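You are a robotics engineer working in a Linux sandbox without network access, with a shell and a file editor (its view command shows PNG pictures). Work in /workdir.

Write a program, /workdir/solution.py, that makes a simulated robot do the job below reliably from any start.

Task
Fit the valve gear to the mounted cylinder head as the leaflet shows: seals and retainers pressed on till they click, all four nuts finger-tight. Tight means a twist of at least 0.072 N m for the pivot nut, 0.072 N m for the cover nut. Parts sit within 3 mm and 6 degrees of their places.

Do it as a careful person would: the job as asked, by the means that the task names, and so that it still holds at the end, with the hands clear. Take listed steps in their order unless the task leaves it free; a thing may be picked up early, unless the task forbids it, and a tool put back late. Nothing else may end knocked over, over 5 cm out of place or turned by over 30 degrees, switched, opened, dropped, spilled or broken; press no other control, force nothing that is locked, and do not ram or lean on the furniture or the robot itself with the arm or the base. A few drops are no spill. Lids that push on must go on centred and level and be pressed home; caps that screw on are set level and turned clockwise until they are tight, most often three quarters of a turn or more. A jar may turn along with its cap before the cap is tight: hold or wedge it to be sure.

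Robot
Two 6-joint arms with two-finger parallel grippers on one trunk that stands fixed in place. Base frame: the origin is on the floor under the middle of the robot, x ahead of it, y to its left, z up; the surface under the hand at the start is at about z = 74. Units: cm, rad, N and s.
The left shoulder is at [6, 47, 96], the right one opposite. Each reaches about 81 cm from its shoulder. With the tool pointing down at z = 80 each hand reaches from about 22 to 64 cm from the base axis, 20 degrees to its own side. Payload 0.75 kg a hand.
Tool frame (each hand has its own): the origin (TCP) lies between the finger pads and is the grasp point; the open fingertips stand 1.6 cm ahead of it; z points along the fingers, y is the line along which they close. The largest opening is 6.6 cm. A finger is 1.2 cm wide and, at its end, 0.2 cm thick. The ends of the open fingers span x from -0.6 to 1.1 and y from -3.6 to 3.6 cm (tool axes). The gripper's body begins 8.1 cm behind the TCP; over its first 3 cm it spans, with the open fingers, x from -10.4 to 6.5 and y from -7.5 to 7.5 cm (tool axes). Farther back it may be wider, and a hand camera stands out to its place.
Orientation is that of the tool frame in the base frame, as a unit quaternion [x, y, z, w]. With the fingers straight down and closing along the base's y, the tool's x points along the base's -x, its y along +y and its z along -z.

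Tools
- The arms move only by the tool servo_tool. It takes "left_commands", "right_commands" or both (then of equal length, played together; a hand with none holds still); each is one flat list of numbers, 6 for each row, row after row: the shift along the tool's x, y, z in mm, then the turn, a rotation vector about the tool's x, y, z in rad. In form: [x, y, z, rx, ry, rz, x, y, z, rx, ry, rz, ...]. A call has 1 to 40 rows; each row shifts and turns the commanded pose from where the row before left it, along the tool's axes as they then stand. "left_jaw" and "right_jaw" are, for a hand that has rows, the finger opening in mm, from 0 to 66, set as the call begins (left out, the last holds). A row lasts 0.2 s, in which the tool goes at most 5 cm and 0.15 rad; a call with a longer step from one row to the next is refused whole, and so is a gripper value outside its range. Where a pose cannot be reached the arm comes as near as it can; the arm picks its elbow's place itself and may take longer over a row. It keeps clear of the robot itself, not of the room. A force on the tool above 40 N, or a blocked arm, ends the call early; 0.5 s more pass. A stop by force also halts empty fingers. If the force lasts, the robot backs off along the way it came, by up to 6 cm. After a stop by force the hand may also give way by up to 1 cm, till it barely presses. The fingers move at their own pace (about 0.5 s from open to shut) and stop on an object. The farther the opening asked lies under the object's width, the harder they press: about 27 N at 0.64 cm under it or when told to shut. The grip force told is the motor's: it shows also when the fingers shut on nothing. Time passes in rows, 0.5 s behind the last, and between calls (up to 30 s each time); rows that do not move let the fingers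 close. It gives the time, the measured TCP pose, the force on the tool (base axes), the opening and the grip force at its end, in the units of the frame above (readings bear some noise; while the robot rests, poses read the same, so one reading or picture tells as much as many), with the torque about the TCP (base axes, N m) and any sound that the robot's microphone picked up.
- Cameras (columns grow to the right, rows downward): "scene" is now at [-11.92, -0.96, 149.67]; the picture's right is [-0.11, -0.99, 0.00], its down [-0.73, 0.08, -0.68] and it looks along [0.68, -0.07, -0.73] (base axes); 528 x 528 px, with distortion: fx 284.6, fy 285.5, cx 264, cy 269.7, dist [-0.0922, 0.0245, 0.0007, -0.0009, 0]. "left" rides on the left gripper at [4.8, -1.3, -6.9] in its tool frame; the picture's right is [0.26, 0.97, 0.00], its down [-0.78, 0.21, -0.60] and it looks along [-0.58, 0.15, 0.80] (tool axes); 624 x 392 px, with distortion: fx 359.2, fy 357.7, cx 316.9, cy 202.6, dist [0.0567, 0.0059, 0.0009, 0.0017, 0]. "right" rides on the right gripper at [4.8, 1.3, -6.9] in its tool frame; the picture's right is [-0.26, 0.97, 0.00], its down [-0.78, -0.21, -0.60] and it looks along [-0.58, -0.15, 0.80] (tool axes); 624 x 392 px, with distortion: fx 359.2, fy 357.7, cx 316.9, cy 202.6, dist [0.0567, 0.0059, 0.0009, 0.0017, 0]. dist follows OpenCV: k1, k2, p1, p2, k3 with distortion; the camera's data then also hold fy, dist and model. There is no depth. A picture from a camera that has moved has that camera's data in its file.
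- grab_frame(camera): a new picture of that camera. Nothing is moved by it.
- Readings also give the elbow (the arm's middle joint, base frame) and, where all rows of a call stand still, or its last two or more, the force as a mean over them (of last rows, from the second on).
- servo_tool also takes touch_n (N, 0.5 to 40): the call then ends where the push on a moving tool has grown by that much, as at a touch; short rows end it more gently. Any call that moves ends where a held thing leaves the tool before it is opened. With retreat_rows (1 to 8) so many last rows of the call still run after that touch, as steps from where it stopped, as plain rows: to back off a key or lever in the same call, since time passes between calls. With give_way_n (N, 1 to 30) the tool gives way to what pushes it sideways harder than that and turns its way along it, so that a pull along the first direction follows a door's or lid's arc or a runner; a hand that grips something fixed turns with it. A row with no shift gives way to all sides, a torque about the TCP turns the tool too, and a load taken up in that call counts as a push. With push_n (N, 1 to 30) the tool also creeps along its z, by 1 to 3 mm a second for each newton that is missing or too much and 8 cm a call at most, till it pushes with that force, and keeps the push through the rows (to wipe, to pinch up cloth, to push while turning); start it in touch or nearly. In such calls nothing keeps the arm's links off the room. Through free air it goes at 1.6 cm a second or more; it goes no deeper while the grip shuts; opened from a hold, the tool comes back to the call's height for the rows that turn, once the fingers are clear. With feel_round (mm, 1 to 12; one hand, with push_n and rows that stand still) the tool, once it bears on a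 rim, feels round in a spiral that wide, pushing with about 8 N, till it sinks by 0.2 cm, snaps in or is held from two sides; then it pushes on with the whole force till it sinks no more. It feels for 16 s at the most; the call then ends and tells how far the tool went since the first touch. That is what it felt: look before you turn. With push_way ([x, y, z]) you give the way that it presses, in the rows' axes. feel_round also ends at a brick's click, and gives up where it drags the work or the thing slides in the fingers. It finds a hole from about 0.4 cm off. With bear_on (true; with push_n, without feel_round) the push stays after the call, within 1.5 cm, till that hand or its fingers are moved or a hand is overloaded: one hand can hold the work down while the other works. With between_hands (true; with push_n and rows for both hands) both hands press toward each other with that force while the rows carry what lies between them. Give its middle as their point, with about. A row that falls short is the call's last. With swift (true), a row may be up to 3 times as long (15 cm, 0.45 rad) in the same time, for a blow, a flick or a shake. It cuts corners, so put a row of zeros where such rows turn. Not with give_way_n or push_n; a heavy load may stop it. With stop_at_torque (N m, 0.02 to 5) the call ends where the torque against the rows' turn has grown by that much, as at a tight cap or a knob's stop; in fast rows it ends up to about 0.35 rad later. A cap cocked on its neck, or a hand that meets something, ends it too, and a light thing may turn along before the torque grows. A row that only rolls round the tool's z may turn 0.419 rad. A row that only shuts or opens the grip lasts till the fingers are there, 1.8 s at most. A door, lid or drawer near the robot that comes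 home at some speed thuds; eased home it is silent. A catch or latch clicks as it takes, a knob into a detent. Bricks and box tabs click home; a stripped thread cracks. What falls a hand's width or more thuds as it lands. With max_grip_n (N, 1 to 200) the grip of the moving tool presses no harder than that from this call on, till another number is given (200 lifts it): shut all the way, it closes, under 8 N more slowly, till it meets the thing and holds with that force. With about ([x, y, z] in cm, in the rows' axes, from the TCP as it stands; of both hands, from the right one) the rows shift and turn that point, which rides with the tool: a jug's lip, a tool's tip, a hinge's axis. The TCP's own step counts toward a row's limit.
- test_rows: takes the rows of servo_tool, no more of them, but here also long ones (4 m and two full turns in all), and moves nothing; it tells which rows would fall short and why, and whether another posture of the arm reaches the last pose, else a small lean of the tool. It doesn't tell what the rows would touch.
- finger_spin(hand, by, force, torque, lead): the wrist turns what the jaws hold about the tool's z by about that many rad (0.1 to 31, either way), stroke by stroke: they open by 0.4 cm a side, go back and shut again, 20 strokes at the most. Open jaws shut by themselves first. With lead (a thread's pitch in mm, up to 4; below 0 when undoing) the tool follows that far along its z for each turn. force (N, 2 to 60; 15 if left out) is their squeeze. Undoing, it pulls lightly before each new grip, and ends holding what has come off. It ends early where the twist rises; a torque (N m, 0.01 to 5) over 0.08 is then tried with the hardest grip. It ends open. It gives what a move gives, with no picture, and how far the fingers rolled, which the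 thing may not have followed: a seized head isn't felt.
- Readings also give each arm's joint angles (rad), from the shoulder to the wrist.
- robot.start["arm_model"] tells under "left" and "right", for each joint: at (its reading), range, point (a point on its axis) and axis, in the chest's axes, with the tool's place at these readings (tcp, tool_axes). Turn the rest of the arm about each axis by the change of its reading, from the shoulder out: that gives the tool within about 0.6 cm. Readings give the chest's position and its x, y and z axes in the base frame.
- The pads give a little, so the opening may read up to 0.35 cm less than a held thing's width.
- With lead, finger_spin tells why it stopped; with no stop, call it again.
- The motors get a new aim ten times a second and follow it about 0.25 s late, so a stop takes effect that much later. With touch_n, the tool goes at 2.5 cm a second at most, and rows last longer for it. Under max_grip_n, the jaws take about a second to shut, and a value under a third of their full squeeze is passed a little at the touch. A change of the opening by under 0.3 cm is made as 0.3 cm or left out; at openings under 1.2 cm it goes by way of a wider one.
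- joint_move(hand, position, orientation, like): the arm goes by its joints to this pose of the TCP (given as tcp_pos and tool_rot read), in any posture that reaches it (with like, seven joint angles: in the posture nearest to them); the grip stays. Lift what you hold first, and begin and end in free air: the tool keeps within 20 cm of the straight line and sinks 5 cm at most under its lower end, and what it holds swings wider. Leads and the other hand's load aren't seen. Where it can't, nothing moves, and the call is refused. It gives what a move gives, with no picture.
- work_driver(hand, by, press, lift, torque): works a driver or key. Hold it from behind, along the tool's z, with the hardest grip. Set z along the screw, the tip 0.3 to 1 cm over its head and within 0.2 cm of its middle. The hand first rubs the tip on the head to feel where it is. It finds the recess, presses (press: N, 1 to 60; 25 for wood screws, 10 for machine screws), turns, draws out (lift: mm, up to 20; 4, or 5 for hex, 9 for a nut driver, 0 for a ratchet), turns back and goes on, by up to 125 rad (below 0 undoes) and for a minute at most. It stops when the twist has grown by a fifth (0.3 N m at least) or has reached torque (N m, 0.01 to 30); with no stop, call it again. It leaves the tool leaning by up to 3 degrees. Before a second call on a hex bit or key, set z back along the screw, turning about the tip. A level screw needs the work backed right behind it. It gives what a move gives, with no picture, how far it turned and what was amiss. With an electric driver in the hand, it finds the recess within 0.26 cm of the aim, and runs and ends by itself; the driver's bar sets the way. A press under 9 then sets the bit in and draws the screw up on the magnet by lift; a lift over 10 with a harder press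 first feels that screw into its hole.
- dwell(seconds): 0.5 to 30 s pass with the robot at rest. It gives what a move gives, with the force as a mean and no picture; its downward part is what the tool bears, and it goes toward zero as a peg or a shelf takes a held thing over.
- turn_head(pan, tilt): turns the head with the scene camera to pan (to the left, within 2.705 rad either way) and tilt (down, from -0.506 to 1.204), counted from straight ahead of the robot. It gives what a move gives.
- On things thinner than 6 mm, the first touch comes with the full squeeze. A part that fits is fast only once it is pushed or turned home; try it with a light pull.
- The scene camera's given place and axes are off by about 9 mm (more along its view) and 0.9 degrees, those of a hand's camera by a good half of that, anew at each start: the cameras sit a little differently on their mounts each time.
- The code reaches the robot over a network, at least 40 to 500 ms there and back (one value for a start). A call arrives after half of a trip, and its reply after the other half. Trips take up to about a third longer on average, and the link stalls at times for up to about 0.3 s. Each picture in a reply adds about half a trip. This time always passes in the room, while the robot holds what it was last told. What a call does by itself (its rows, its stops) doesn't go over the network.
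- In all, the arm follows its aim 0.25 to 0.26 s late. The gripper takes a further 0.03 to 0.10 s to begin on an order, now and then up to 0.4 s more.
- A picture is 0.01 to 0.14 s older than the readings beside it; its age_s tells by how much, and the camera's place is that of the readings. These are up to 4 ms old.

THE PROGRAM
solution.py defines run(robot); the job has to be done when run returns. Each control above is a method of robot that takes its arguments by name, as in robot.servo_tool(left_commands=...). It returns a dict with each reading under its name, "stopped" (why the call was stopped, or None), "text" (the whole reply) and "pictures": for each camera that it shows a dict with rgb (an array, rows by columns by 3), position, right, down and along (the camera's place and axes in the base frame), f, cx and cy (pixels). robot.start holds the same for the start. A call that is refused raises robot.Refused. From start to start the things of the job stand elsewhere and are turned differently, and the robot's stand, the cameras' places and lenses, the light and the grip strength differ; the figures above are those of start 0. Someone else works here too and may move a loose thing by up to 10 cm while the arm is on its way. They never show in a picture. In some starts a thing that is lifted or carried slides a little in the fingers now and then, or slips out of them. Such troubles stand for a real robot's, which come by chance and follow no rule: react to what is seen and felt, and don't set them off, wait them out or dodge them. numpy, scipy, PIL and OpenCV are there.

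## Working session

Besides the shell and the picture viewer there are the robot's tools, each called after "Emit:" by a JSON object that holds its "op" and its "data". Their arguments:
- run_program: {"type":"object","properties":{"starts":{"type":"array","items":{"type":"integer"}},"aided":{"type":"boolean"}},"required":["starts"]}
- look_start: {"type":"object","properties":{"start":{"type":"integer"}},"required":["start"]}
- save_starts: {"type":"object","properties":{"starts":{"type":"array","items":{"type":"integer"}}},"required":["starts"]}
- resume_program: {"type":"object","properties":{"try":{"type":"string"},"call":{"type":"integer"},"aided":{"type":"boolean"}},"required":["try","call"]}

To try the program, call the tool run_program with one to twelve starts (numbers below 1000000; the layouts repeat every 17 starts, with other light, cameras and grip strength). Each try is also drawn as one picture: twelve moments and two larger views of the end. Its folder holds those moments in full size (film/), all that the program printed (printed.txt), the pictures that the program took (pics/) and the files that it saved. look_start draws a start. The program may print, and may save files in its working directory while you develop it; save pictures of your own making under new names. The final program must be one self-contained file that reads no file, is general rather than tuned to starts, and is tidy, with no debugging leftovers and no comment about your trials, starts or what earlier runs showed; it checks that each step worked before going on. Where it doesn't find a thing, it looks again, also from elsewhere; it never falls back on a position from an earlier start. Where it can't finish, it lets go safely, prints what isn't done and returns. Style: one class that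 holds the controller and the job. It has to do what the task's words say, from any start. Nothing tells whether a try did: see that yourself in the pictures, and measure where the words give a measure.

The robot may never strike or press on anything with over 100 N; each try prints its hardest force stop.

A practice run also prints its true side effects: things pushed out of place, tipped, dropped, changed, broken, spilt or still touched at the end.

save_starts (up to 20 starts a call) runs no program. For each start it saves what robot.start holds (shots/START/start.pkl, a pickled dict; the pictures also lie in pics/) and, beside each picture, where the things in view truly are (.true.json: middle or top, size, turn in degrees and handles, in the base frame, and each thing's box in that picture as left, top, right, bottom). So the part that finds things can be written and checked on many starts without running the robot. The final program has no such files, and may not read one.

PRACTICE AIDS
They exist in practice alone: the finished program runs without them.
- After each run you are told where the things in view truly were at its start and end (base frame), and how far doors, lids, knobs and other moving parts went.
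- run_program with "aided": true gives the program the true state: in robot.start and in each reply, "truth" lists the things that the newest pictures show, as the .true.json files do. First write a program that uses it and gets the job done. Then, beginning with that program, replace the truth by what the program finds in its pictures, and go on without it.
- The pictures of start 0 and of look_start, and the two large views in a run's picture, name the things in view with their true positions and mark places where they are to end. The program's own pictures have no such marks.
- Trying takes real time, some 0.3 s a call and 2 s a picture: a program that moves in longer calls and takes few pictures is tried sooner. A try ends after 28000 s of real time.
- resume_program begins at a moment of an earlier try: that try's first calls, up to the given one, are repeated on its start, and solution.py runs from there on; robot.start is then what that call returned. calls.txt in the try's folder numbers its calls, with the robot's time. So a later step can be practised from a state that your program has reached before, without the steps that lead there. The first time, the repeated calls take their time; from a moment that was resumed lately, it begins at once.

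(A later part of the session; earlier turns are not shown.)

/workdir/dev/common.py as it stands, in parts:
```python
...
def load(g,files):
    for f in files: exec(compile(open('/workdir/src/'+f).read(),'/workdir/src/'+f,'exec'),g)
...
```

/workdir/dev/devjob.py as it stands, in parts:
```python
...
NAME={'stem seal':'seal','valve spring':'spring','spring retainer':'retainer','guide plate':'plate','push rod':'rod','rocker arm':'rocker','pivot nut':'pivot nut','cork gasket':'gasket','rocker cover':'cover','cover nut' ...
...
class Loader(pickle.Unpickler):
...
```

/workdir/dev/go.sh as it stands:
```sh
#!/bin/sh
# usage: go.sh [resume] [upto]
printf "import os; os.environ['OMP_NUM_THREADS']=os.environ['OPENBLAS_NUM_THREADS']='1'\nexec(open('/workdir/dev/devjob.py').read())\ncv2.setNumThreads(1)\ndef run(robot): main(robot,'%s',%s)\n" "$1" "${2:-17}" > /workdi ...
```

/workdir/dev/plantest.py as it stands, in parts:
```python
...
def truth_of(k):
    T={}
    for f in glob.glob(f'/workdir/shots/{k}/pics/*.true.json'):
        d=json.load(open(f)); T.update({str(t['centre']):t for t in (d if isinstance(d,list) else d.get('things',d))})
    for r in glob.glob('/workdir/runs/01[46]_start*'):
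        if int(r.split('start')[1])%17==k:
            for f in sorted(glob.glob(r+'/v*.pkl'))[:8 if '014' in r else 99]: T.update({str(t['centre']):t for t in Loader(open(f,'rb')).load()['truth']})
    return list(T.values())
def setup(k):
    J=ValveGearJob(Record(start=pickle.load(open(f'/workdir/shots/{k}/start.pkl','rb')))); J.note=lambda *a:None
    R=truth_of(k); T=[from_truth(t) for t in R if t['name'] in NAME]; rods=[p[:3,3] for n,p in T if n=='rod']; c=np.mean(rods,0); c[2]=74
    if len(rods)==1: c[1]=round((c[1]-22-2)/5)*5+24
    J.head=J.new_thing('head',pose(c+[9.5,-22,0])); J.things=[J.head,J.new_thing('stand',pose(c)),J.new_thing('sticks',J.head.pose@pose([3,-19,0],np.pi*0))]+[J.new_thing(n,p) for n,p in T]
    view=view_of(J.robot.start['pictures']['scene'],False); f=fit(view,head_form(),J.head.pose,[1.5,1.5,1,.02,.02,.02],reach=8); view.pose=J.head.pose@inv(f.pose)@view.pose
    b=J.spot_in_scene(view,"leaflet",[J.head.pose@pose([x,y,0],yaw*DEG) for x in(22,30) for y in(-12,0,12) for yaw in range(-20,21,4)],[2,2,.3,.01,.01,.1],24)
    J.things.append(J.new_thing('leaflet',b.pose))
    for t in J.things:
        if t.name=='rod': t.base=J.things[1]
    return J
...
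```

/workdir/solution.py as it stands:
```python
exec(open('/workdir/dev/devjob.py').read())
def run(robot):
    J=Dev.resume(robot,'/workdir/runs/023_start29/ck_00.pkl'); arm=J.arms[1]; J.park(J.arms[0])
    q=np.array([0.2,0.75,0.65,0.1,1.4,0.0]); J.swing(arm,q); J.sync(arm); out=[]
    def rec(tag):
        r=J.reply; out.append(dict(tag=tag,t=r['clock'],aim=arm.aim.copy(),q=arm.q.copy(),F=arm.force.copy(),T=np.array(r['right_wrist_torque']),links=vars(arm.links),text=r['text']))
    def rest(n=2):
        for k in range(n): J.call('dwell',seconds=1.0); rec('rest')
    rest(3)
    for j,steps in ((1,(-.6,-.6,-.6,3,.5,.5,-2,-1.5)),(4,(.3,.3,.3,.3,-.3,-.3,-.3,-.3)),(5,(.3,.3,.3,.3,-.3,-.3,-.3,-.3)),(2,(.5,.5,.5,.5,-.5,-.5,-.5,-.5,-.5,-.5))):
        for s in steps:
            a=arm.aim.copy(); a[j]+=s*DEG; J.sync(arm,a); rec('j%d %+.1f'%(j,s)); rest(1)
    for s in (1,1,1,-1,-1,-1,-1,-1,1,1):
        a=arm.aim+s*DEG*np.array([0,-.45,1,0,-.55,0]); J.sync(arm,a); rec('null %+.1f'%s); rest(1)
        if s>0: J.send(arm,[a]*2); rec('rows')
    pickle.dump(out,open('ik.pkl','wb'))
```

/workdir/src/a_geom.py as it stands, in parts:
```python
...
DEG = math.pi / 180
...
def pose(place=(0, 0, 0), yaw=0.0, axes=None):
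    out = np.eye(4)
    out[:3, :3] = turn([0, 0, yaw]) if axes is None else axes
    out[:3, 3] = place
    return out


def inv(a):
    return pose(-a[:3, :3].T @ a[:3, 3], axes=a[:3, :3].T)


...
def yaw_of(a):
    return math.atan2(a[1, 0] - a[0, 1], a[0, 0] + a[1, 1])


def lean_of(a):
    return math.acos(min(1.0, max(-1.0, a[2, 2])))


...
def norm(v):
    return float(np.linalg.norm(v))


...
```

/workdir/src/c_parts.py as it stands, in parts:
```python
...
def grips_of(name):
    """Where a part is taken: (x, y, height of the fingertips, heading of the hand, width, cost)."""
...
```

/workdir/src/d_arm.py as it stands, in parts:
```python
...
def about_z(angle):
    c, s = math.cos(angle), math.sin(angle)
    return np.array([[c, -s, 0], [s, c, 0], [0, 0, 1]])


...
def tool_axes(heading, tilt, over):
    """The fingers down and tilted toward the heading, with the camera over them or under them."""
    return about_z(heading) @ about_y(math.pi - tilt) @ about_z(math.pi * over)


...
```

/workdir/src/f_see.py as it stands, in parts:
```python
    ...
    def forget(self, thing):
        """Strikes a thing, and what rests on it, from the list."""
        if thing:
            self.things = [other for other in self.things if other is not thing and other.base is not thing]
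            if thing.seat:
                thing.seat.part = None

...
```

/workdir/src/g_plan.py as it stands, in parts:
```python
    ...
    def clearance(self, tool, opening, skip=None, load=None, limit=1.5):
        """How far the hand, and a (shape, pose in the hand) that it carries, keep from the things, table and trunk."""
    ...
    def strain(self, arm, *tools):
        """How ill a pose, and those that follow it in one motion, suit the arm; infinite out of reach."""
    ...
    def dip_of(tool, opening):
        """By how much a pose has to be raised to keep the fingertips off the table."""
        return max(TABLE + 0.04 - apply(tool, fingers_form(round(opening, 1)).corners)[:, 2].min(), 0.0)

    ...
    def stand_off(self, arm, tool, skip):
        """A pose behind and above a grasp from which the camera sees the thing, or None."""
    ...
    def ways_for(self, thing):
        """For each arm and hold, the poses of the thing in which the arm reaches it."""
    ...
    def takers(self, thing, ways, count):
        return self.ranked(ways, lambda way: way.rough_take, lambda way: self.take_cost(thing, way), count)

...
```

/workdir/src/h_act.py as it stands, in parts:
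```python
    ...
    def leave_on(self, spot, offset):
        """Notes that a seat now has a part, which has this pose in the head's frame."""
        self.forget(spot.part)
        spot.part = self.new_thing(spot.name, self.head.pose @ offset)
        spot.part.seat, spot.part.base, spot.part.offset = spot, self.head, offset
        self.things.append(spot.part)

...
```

```bash
cd /workdir; cat > dev/plandbg7.py <<'E'
exec(open('/workdir/dev/plantest.py').read().split("if __name__")[0])
for k in map(int,sys.argv[1:]):
    J=setup(k); thing=next(t for t in J.things if t.name=='gasket')
    print([ (t['name'],np.round(t['centre'],1),t['yaw'],t.get('size')) for t in truth_of(k) if t['name'] not in NAME or 'gasket' in t['name']])
    for spot in J.seats:
        if spot.name=='gasket': break
        c=[t for t in J.things if t.name==spot.name and t.seat is None]
        if c: J.forget(c[0])
        J.leave_on(spot,spot.place)
    print('==',k,J.head.pose[:2,3],(thing.pose[:3,3]-J.head.pose[:3,3]).round(1),round(yaw_of(thing.pose)/DEG),'leaflet',(J.things[-1].pose if 0 else [t for t in J.things if t.name=='leaflet'][0].pose)[:2,3]-J.head.pose[:2,3])
    for w in J.ways_for(thing):
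        tilt=round(180-lean_of(w.hold.place)/DEG)
        if tilt not in (20,) or not w.taking: continue
        for s,at in w.taking:
            tool=at@w.hold.take; gaps={}
            things=J.things
            for t in things:
                J.things=[t]; g=J.clearance(tool,w.hold.span+.9)
                if g<.3: gaps[t.name]=round(g,2)
            J.things=things
            print(w.arm.name[0],np.round(w.hold.kind[:2],1),round(w.hold.kind[2]/DEG)%360,'AB'[w.hold.kind[3]],'strain %.1f'%s,(tool[:2,3]-J.head.pose[:2,3]).round(1),gaps,'dip %.2f'%J.dip_of(tool,.67),J.stand_off(w.arm,tool,thing) is not None)
E
OMP_NUM_THREADS=1 python dev/plandbg7.py 1 | head -50
```

```text
[('cork gasket', array([53.8,  4.4, 74.6]), -90.0, [13.2, 10.0, 0.2]), ('black banded socket', array([ 31.3, -41.7,  75.5]), -90.0, [2.4, 2.4, 3.0]), ('green banded socket', array([ 31.3, -36.1,  75.5]), -90.0, [1.7, 1.7, 3.0]), ('white banded socket', array([ 36.7, -44.5,  75.5]), -90.0, [2.3, 2.3, 3.0]), ('yellow banded socket', array([ 36.7, -38.9,  75.5]), -90.0, [1.8, 1.8, 3.0]), ('orange banded socket', array([ 31.3, -30.5,  75.5]), -90.0, [2.1, 2.1, 3.0]), ('valve gear leaflet', array([77. , 14.1, 87.3]), -83.0, [42.0, 19.3, 26.5]), ('bronze bush', array([38.5, 65. , 74.6]), -90.0, [2.3, 2.3, 1.2]), ('thrust washer', array([45.5, 65. , 74.9]), -90.0, [3.2, 3.2, 0.2]), ('pink banded socket', array([ 36.7, -33.3,  75.5]), -90.0, [2.7, 2.7, 3.0]), ('call-out tray', array([ 54.5, -42. ,  75.4]), -90.0, [33.0, 27.0, 2.8]), ('clutch hub', array([53.5, 73.8, 76.1]), -90.0, [10.0, 10.0, 4.2]), ('steel plate', array([37.5, 75. , 74.9]), -90.0, [10.0, 10.0, 0.2])]
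== 1 [50. 22.] [  3.8 -17.6   0.5] 0 leaflet [26.84 -8.08]
l [-2.3 -4.8] 180 A strain 0.1 [  5.6 -12.8] {'head': np.float64(-0.65), 'sticks': np.float64(-0.11)} dip 0.00 False
l [-2.3 -4.8] 180 B strain 0.1 [  5.6 -12.8] {'head': np.float64(-0.23), 'sticks': np.float64(-0.11)} dip 0.00 False
l [ 2.3 -4.8] 180 A strain 0.1 [  1.  -12.8] {'head': np.float64(-0.11), 'sticks': np.float64(-0.08)} dip 0.00 True
l [ 2.3 -4.8] 180 B strain 0.1 [  1.  -12.8] {'head': np.float64(-0.59), 'sticks': np.float64(-0.02)} dip 0.00 False
l [-4.7 -2.3] 270 A strain 0.1 [ -0.9 -19.4] {'sticks': np.float64(-0.1)} dip 0.00 True
l [-4.7 -2.3] 270 B strain 0.1 [ -0.9 -19.4] {'head': np.float64(-1.12), 'sticks': np.float64(-0.09)} dip 0.00 False
l [-4.7  0. ] 270 A strain 0.1 [ -0.9 -17.1] {'sticks': np.float64(-0.09)} dip 0.00 True
l [-4.7  0. ] 270 B strain 0.1 [ -0.9 -17.1] {'head': np.float64(-2.14), 'sticks': np.float64(-0.09), 'seal': np.float64(0.25), 'spring': np.float64(-0.75), 'retainer': np.float64(-0.76), 'plate': np.float64(-0.07), 'rod': np.float64(-0.03), 'rocker': np.float64(-0.09)} dip 0.00 False
l [-4.7  2.3] 270 A strain 0.1 [ -0.9 -14.8] {'head': np.float64(-0.82), 'sticks': np.float64(-0.1)} dip 0.00 False
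l [-4.7  2.3] 270 B strain 0.1 [ -0.9 -14.8] {'head': np.float64(-2.14), 'sticks': np.float64(-0.1), 'seal': np.float64(-1.45), 'spring': np.float64(-2.14), 'retainer': np.float64(-1.84), 'plate': np.float64(-1.21), 'rod': np.float64(-0.14), 'rocker': np.float64(-0.88), 'pivot nut': np.float64(0.03)} dip 0.00 False
l [ 4.5 -3.5] 75 A strain 0.1 [ -0.6 -13.6] {'head': np.float64(-1.4), 'sticks': np.float64(-0.14), 'gasket': np.float64(0.19)} dip 0.00 False
l [ 4.5 -3.5] 75 B strain 0.1 [ -0.6 -13.6] {'head': np.float64(-2.14), 'sticks': np.float64(-0.13), 'gasket': np.float64(0.21), 'spring': np.float64(-0.05), 'retainer': np.float64(-0.1), 'plate': np.float64(-1.41), 'rod': np.float64(-2.14), 'rocker': np.float64(-1.33), 'pivot nut': np.float64(-0.44)} dip 0.00 False
l [ 4.1 -4.2] 45 A strain 0.6 [  0.1 -13. ] {'head': np.float64(-1.15), 'sticks': np.float64(-0.14), 'gasket': np.float64(0.21)} dip 0.00 False
l [ 4.1 -4.2] 45 B strain 0.6 [  0.1 -13. ] {'head': np.float64(-0.54), 'sticks': np.float64(-0.14), 'gasket': np.float64(0.21)} dip 0.00 False
l [ 4.1 -4.2] 225 A strain 0.1 [ -0.7 -13.8] {'sticks': np.float64(-0.11), 'gasket': np.float64(0.21)} dip 0.00 True
l [ 4.1 -4.2] 225 B strain 0.1 [ -0.7 -13.8] {'sticks': np.float64(-0.11), 'gasket': np.float64(0.21)} dip 0.00 True
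l [ 3.4 -4.6] 195 A strain 0.1 [ -0.1 -13.1] {'sticks': np.float64(-0.12), 'gasket': np.float64(0.18)} dip 0.00 True
l [ 3.4 -4.6] 195 B strain 0.1 [ -0.1 -13.1] {'sticks': np.float64(-0.12), 'gasket': np.float64(0.22)} dip 0.00 True
l [-3.4 -4.6] 345 A strain 0.3 [ -0.1 -22.1] {'sticks': np.float64(-0.13), 'gasket': np.float64(0.18)} dip 0.00 True
l [-3.4 -4.6] 345 B strain 0.3 [ -0.1 -22.1] {'sticks': np.float64(-0.13), 'gasket': np.float64(0.22)} dip 0.00 True
l [-3.4 -4.6] 165 A strain 0.1 [  6.7 -12.8] {'head': np.float64(-0.48), 'sticks': np.float64(0.0), 'gasket': np.float64(0.22)} dip 0.00 True
l [-3.4 -4.6] 165 B strain 0.1 [  6.7 -12.8] {'head': np.float64(-0.14), 'sticks': np.float64(0.06), 'gasket': np.float64(0.23)} dip 0.00 True
l [-4.1 -4.2] 315 A strain 0.0 [ -0.7 -21.4] {'sticks': np.float64(-0.14), 'gasket': np.float64(0.21)} dip 0.00 True
l [-4.1 -4.2] 135 A strain 0.0 [  7.5 -13. ] {'head': np.float64(-0.72), 'sticks': np.float64(0.29), 'gasket': np.float64(0.21)} dip 0.00 False
l [-4.1 -4.2] 135 B strain 0.7 [  7.5 -13. ] {'head': np.float64(-2.15), 'gasket': np.float64(0.21), 'seal': np.float64(0.01), 'spring': np.float64(-0.97), 'retainer': np.float64(-0.85), 'plate': np.float64(-1.21), 'rocker': np.float64(-0.83), 'pivot nut': np.float64(0.05)} dip 0.00 False
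l [-4.5 -3.5] 285 A strain 0.1 [ -0.9 -20.6] {'sticks': np.float64(-0.15), 'gasket': np.float64(0.22)} dip 0.00 True
l [-4.5 -3.5] 285 B strain 0.1 [ -0.9 -20.6] {'sticks': np.float64(-0.15), 'gasket': np.float64(0.23)} dip 0.00 True
```

```bash
cd /workdir; cat > dev/sticks.py <<'E'
exec(open('/workdir/dev/devjob.py').read())
for r in sorted(glob.glob('/workdir/runs/0[12]*_start*')):
    fs=sorted(glob.glob(r+'/v*.pkl'))
    if len(fs)<30: continue
    try:
        d=Loader(open(fs[29],'rb')).load(); T=dict(d['things'])
        if 'sticks' in T and 'gasket' in T:
            h=inv(T['head']); print(r[-11:],int(r.split('start')[1])%17,'sticks',(h@T['sticks'])[:2,3].round(1),round(yaw_of(h@T['sticks'])/DEG),'gasket',(h@T['gasket'])[:3,3].round(1),round(yaw_of(h@T['gasket'])/DEG))
    except Exception as e: print(r,e)
E
OMP_NUM_THREADS=1 python dev/sticks.py
```

```text
019_start19 2 sticks [  3.2 -20.6] -180 gasket [  2.6 -22.4   0.5] -180
019_start20 3 sticks [  3.2 -20.6] 180 gasket [  2.8 -16.    0.5] 2
019_start22 5 sticks [  3.1 -20.5] 0 gasket [  9.  -22.1   0.5] 11
019_start23 6 sticks [  3.1 -20.5] 0 gasket [  8.  -21.5   0.5] -2
019_start28 11 sticks [  3.2 -20.6] 0 gasket [  3.2 -20.5   0.5] 0
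019_start29 12 sticks [  3.1 -20.6] 180 gasket [  2.9 -20.8   0.5] -4
019_start30 13 sticks [  3.2 -20.3] -180 gasket [  3.6 -19.2   0.5] -2
019_start34 0 sticks [  3.1 -20.4] 0 gasket [  2.4 -23.9   0.5] -2
020_start29 12 sticks [  3.1 -20.6] -180 gasket [-0.   0.1  9.3] 0
023_start19 2 sticks [  3.3 -20.6] 0 gasket [  2.6 -22.4   0.5] 0
023_start23 6 sticks [  3.  -20.5] 0 gasket [  7.9 -21.4   0.5] -2
023_start29 12 sticks [  3.  -20.7] 180 gasket [  2.9 -20.9   0.5] -4
023_start30 13 sticks [  3.3 -20.4] -180 gasket [  3.6 -19.2   0.5] -2
```

```bash
cd /workdir; sed -i 's/pose(\[3,-19,0\],np.pi\*0)/pose([3.1,-20.5,0])/' dev/plantest.py; export OMP_NUM_THREADS=1; (python dev/plantest.py 0 1 2 3 4 5 6 7 8 > /tmp/p1.txt 2>&1 &) ; python dev/plantest.py 9 10 11 12 13 14 15 16 > /tmp/p2.txt 2>&1; sleep 45; cat /tmp/p1.txt /tmp/p2.txt
```

```text
== layout 0 [45. -3.] 17 parts
  total 47 s
== layout 1 [50. 22.] 17 parts
  rocker     0.9s [11.1 -1.1]  NONE yaw 68
  total 48 s
== layout 2 [55.  2.] 17 parts
  plate      6.0s [-12.1 -33.3]  [r t0 B c11.7 at[1.6 0. ] h-168>-75 STAGE] [l t40 A c9.2 at[2.8 0. ] h-75>0 drop 2.4]
  pivot nut  0.7s [-20.9  20.8]  [l t30 A c2.2 at[0. 0.] h97>-10 drop 0.8] STROKES r t45 A 60
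  pivot nut  2.3s [ 0.4 12.8]  [l t35 A c4.7 at[0. 0.] h-23>-10 drop 0.8] STROKES l t40 A 60
  total 24 s
== layout 3 [55.  7.] 17 parts
  gasket     1.3s [  2.9 -15.9]  [r t40 B c5.6 at[-4.7 -2.3] h92>90 drop 1.7]
  total 21 s
== layout 4 [50.  7.] 19 parts
  retainer   1.9s [11.4 -2.2]  NONE yaw -111 PRESS left h345 t10 c0.4
  total 29 s
== layout 5 [45. -8.] 17 parts
  cover      2.7s [ 6.  29.9]  [l t0 A c7.3 at[0. 0.] h-172>-60 STAGE] [l t30 B c4.8 at[0.  5.8] h-150>-90 drop 0.2]
  total 48 s
== layout 6 [50. 22.] 16 parts
  total 34 s
== layout 7 [50. -8.] 17 parts
  pivot nut  1.7s [ 9.4 -1.3]  NONE yaw 134 STROKES r t20 A 120
  total 37 s
== layout 8 [50.  2.] 17 parts
  rocker     0.5s [ 9.  -3.1]  NONE yaw 71
  total 33 s
== layout 9 [55. -3.] 17 parts
  plate      3.1s [ -7.8 -35.2]  [r t40 A c8.3 at[2.8 0. ] h97>0 drop 2.4]
  total 30 s
== layout 10 [55. -8.] 17 parts
  cover      3.0s [ 9.4 23.8]  [l t25 A c8.4 at[0.  5.8] h-7>-75 STAGE] [r t30 B c1.2 at[0. 0.] h15>0 drop 0.2]
  total 31 s
== layout 11 [45.  2.] 16 parts
  pivot nut  4.5s [-2.2 -9. ]  [r t30 A c4.6 at[0. 0.] h45>70 drop 0.8] STROKES l t15 A 60
  total 36 s
== layout 12 [45.  2.] 17 parts
  total 40 s
== layout 13 [50.  7.] 16 parts
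  gasket     3.4s [  3.5 -19.4]  [r t25 B c5.0 at[-4.7 -2.3] h88>90 drop 1.8]
  total 23 s
== layout 14 [ 50. -18.] 17 parts
  rocker     4.7s [-0.8 -8.6]  NONE yaw -6
  pivot nut  2.9s [7.9 3.9]  NONE yaw -75 STROKES r t0 A 120
  cover nut  2.0s [ 8.7 11.1]  NONE yaw -1 STROKES r t0 A 120
  total 53 s
== layout 15 [50. 22.] 16 parts
  cover nut  3.2s [10.  -7.8]  NONE yaw 25 STROKES l t0 A 120
  total 40 s
== layout 16 [55. -3.] 16 parts
  plate      3.5s [-18.5 -14.6]  [r t40 A c8.3 at[2.8 0. ] h-30>0 drop 2.4]
  total 28 s
```

```bash
cd /workdir; cat > dev/hard1.py <<'E'
exec(open('/workdir/dev/plantest.py').read().split("if __name__")[0])
CASES=[(1,'rocker',11.1),(4,'retainer',11.4),(7,'pivot nut',9.4),(8,'rocker',9),(14,'rocker',-.8),(14,'pivot nut',7.9),(14,'cover nut',8.7),(15,'cover nut',10)]
def case(k,name,x):
    J=setup(k); return J,min([t for t in J.things if t.name==name],key=lambda t:abs(t.pose[0,3]-J.head.pose[0,3]-x))
if __name__=='__main__':
  for k,name,x in CASES[int(sys.argv[1])::2]:
    J,thing=case(k,name,x)
    if k==1: print(vars(J.arms[0].links))
    print('==',k,name,thing.pose[:2,3],'head',J.head.pose[:2,3],'yaw',round(yaw_of(thing.pose)/DEG),'near',[(t.name,(t.pose-J.head.pose)[:2,3].round(1)) for t in J.things if t is not thing and t.name!='head' and norm((t.pose-thing.pose)[:2,3])<5+t.form.radius])
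    print('  bare takers',len(J.takers(thing,J.ways_for(thing),3)))
    for label,opening,rolls,z in (('grasp',grips_of(name)[0][4]+.9,(0,),.5),('roll10',grips_of(name)[0][4]+.9,(-10,10),.5),('roll20',grips_of(name)[0][4]+.9,(-20,20),.6),('shut',0,(-90,-60,-30,0,30,60,90),1.0)):
        rows=[]
        for arm,hd,tilt,over,roll in itertools.product(J.arms,range(-150,151,10),range(0,71,5),(0,1),rolls):
            ax=tool_axes(hd*DEG,tilt*DEG,over)@about_z(roll*DEG); tool=pose(thing.pose[:3,3]+z*UP-1.6*ax[:,2],axes=ax)
            s=J.strain(arm,tool)
            if s<99:
                g=J.clearance(tool,opening,thing,limit=1)
                if g>.1: rows.append((round(s+3*(1-g),1),arm.name[0],hd,tilt,'AB'[over],roll,round(float(s),1),round(float(g),2)))
        print('  ',label,len(rows),[r[1:] for r in sorted(rows)[:4]])
E
export OMP_NUM_THREADS=1; (python dev/hard1.py 0 > /tmp/p1.txt 2>&1 &) ; python dev/hard1.py 1 > /tmp/p2.txt 2>&1; sleep 8; cat /tmp/p1.txt /tmp/p2.txt
```

```text
== 4 retainer [61.4  4.8] head [50.  7.] yaw -111 near [('leaflet', array([25.9, -8.9]))]
  bare takers 0
   grasp 0 []
   roll10 0 []
   roll20 0 []
   shut 0 []
== 8 rocker [59.  -1.1] head [50.  2.] yaw 71 near [('leaflet', array([29.8,  3. ]))]
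  bare takers 0
   grasp 0 []
   roll10 0 []
   roll20 0 []
   shut 2 [('r', 70, 50, 'A', -90, 1.2, 0.25), ('r', 70, 50, 'B', 90, 1.2, 0.25)]
== 14 pivot nut [ 57.9 -14.1] head [ 50. -18.] yaw -75 near [('leaflet', array([27. , -4.4]))]
  bare takers 0
   grasp 0 []
   roll10 0 []
   roll20 0 []
   shut 0 []
== 15 cover nut [60.  14.2] head [50. 22.] yaw 25 near [('leaflet', array([30.8, -5.7]))]
  bare takers 0
   grasp 0 []
   roll10 0 []
   roll20 1 [('l', -40, 10, 'B', 20, 1.0, 0.34)]
   shut 20 [('l', 10, 15, 'A', -90, 0.6, 0.37), ('l', 10, 15, 'B', 90, 0.6, 0.37), ('l', 30, 35, 'B', 30, 0.3, 0.26), ('l', -30, 10, 'B', 30, 0.9, 0.44)]
```

```bash
sleep 20; cat /tmp/p1.txt; cd /workdir; python - <<'E'
import pickle,numpy as np
s=pickle.load(open('shots/4/start.pkl','rb'))
for k,v in s['arm_model']['left'].items(): print(k,np.round(v,2).tolist())
E
```

```text
at [0.7, 0.12, 0.0, 1.54, 0.0, 1.5, 0.7]
range [[-3.05, 3.05], [-1.82, 1.22], [0.0, 0.0], [0.03, 3.11], [-3.05, 3.05], [-1.83, 2.2], [-3.05, 3.05]]
point [[6.0, 47.0, -4.8], [6.0, 47.0, 0.0], [6.0, 47.0, 0.0], [13.14, 40.94, 29.12], [28.34, 28.04, 27.43], [35.93, 21.59, 26.59], [35.84, 21.64, 16.11]]
axis [[0.0, 0.0, -1.0], [0.65, 0.76, 0.0], [0.0, 0.0, 0.0], [0.65, 0.76, 0.0], [-0.76, 0.64, 0.08], [0.65, 0.76, -0.0], [0.01, -0.0, 1.0]]Traceback (most recent call last):
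  File "<stdin>", line 3, in <module>
    return _wrapfunc(a, 'round', decimals=decimals, out=out)
    return _wrapit(obj, method, *args, **kwds)
    result = getattr(arr, method)(*args, **kwds)
numpy._core._exceptions._UFuncOutputCastingError: Cannot cast ufunc 'multiply' output from dtype('float64') to dtype('bool') with casting rule 'same_kind'
```

Emit:
{"op": "look_start", "data": {"start": 4}}

```text
clock: 0.0
left_tcp_pos: [35.74, 21.7, 102.61]
left_tool_rot: [0.0, 1.0, 0.003, -0.004]
left_contact_force: [0.1, -0.8, -0.3]
left_wrist_torque: [0.03, -0.02, 0.01]
left_grip_width: 6.6
left_finger_force: 0.1
left_joint angles: [0.703, 0.115, 0.0, 1.539, 0.002, 1.496, 0.702]
left_elbow: [13.1, 40.88, 125.09]
right_tcp_pos: [34.96, -5.5, 102.39]
right_tool_rot: [-0.002, 1.0, -0.006, -0.003]
right_contact_force: [-0.2, -0.9, -0.2]
right_wrist_torque: [0.03, -0.02, -0.01]
right_grip_width: 6.6
right_finger_force: 0.1
right_joint angles: [0.962, 0.569, 0.0, 0.857, 0.0, 1.73, 0.958]
right_elbow: [18.1, -29.61, 118.11]
chest position: [0.01, 0.0, 95.99]
chest axes: [[1.0, 0.0004, 0.0], [-0.0004, 1.0, 0.0], [0.0, 0.0, 1.0]]
head pan, tilt: [0.105, 0.948]
pictures: runs/027_start4/pics/000_scene.png, runs/027_start4/pics/000_right.png, runs/027_start4/pics/000_left.png
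```

View /workdir/runs/027_start4/pics/000_scene.png

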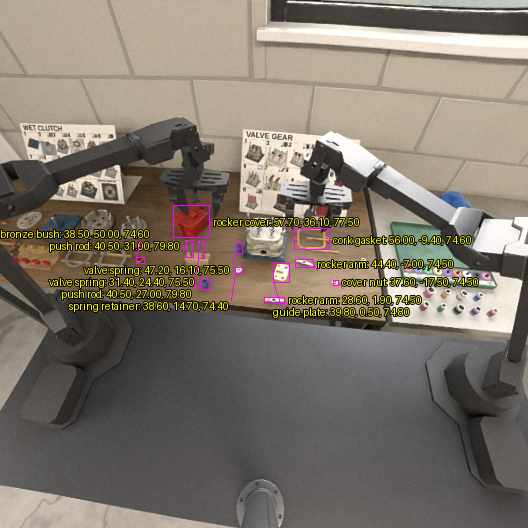

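```bash
cat /tmp/p1.txt; cd /workdir; cat > dev/t.py <<'E'
exec(open('/workdir/dev/plantest.py').read().split("if __name__")[0])
for t in truth_of(4): print(t['name'],np.round(t['centre'],1),t['yaw'],t['tilt'])
E
python dev/t.py; ls runs | grep -E "start(4|21|38)$"
```

```text
{'shoulder': array([ 5.99, 47.  , 95.99]), 'upper': array([ 5.96,  0.  , 30.  ]), 'fore': 29.997951596734065, 'hand': 19.971026513426892, 'signs': array([-1.,  1.,  1., -1.,  1., -1.]), 'limits': array([[-3.05,  3.05],
       [-1.82,  1.22],
       [ 0.03,  3.11],
       [-3.05,  3.05],
       [-1.83,  2.2 ],
       [-3.05,  3.05]])}
== 1 rocker [61.1 20.9] head [50. 22.] yaw 68 near [('leaflet', array([26.8, -8.1]))]
  bare takers 0
   grasp 8 [('l', -80, 10, 'A', 0, 0.4, 0.21), ('l', -80, 10, 'B', 0, 0.4, 0.21), ('l', -90, 10, 'B', 0, 1.0, 0.38), ('l', -80, 15, 'B', 0, 0.1, 0.1)]
   roll10 14 [('l', -90, 15, 'B', -10, 0.3, 0.31), ('l', -80, 10, 'B', 10, 0.4, 0.24), ('l', -70, 10, 'A', 10, 0.1, 0.1), ('l', -70, 10, 'B', 10, 0.1, 0.1)]
   roll20 21 [('l', -90, 20, 'A', -20, 0.1, 0.22), ('l', -90, 20, 'B', -20, 0.1, 0.22), ('l', -90, 25, 'B', -20, 0.1, 0.22), ('l', -90, 15, 'A', -20, 0.3, 0.23)]
   shut 183 [('l', -90, 40, 'B', -60, 0.2, 1.0), ('l', -90, 15, 'B', -30, 0.3, 1.0), ('l', -90, 20, 'B', -30, 0.1, 0.94), ('l', -90, 45, 'B', -60, 0.3, 0.98)]
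== 7 pivot nut [59.4 -9.3] head [50. -8.] yaw 134 near [('leaflet', array([27.4, -8.8]))]
  bare takers 0
   grasp 0 []
   roll10 0 []
   roll20 0 []
   shut 27 [('r', 90, 50, 'A', -60, 0.3, 0.6), ('r', 90, 45, 'A', 30, 0.3, 0.5), ('r', 90, 45, 'B', 30, 0.3, 0.5), ('r', 90, 50, 'A', 90, 0.3, 0.39)]
== 14 rocker [ 49.2 -26.6] head [ 50. -18.] yaw -6 near [('leaflet', array([27. , -4.4]))]
  bare takers 0
   grasp 49 [('r', 90, 35, 'B', 0, 0.3, 0.68), ('r', 90, 40, 'B', 0, 0.3, 0.67), ('r', 90, 30, 'B', 0, 0.2, 0.6), ('r', 90, 35, 'A', 0, 0.3, 0.62)]
   roll10 85 [('r', 80, 45, 'A', -10, 0.4, 0.64), ('r', 100, 40, 'A', 10, 0.3, 0.59), ('r', 100, 40, 'B', 10, 0.3, 0.59), ('r', 80, 40, 'A', -10, 0.3, 0.59)]
   roll20 102 [('r', 80, 45, 'A', -20, 0.4, 0.66), ('r', 80, 45, 'B', -20, 0.4, 0.59), ('r', 90, 45, 'A', -20, 0.3, 0.57), ('r', 90, 45, 'A', 20, 0.3, 0.57)]
   shut 978 [('r', 120, 35, 'B', -60, 0.2, 0.86), ('r', 140, 35, 'B', -30, 0.1, 0.86), ('r', 150, 40, 'B', -30, 0.1, 0.85), ('r', 90, 35, 'A', -90, 0.3, 0.87)]
== 14 cover nut [58.7 -6.9] head [ 50. -18.] yaw -1 near [('seal', array([12.2, 15. ])), ('leaflet', array([27. , -4.4]))]
  bare takers 0
   grasp 0 []
   roll10 0 []
   roll20 0 []
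   shut 3 [('r', -10, 35, 'A', -30, 0.3, 0.19), ('r', -10, 40, 'B', -30, 0.2, 0.14), ('r', -10, 40, 'B', 60, 0.2, 0.12)]
valve spring [31.4 24.4 75.5] 92.0 0
push rod [40.5 31.  79.8] -90.0 0
rocker arm [28.6  1.9 74.5] 4.0 0
valve spring [47.2 16.1 75.5] -112.0 0
push rod [40.5 27.  79.8] -90.0 0
rocker arm [44.4 -7.  74.5] -13.0 0
guide plate [39.8  0.5 74.8] -10.0 0
cork gasket [56.  -9.4 74.6] -88.0 4
rocker cover [57.7 36.1 77.5] -26.0 0
stem seal [ 39.3 -23.4  74.4] -28.0 0
spring retainer [38.6 14.7 74.4] -39.0 0
pivot nut [61.2 17.7 74.6] 8.0 0
pivot nut [38.1 22.3 74.6] -36.0 0
cover nut [ 48.  -27.9  74.5] 170.0 0
cover nut [ 37.6 -17.5  74.5] -139.0 0
bronze bush [38.5 50.  74.6] -90.0 0
rocker arm [44.3 -7.1 74.5] -13.0 0
rocker cover [57.7 36.  77.5] -26.0 0
spring retainer [61.4  4.8 74.4] 159.0 0
orange banded socket [ 31.3 -45.5  75.5] -90.0 0
green banded socket [ 31.3 -51.1  75.5] -90.0 0
stem seal [32.3 28.9 74.4] 76.0 0
valve gear leaflet [76.3 -1.8 87.3] -92.0 0
steel plate [37.5 60.  74.9] -90.0 0
thrust washer [45.5 50.  74.9] -90.0 0
clutch hub [53.5 58.8 76.1] -90.0 0
016_start21
027_start4
```

```bash
cd /workdir; dev/go.sh; sed -i 's/^def run/LIMIT=6\ndef run/' solution.py; cat solution.py; df -h /workdir | tail -1; du -sh runs
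```

```text
import os; os.environ['OMP_NUM_THREADS']=os.environ['OPENBLAS_NUM_THREADS']='1'
exec(open('/workdir/dev/devjob.py').read())
cv2.setNumThreads(1)
LIMIT=6
def run(robot): main(robot,'',17)
/dev/vda        252G  6.3G   75G   8% /
4.9G	runs
```

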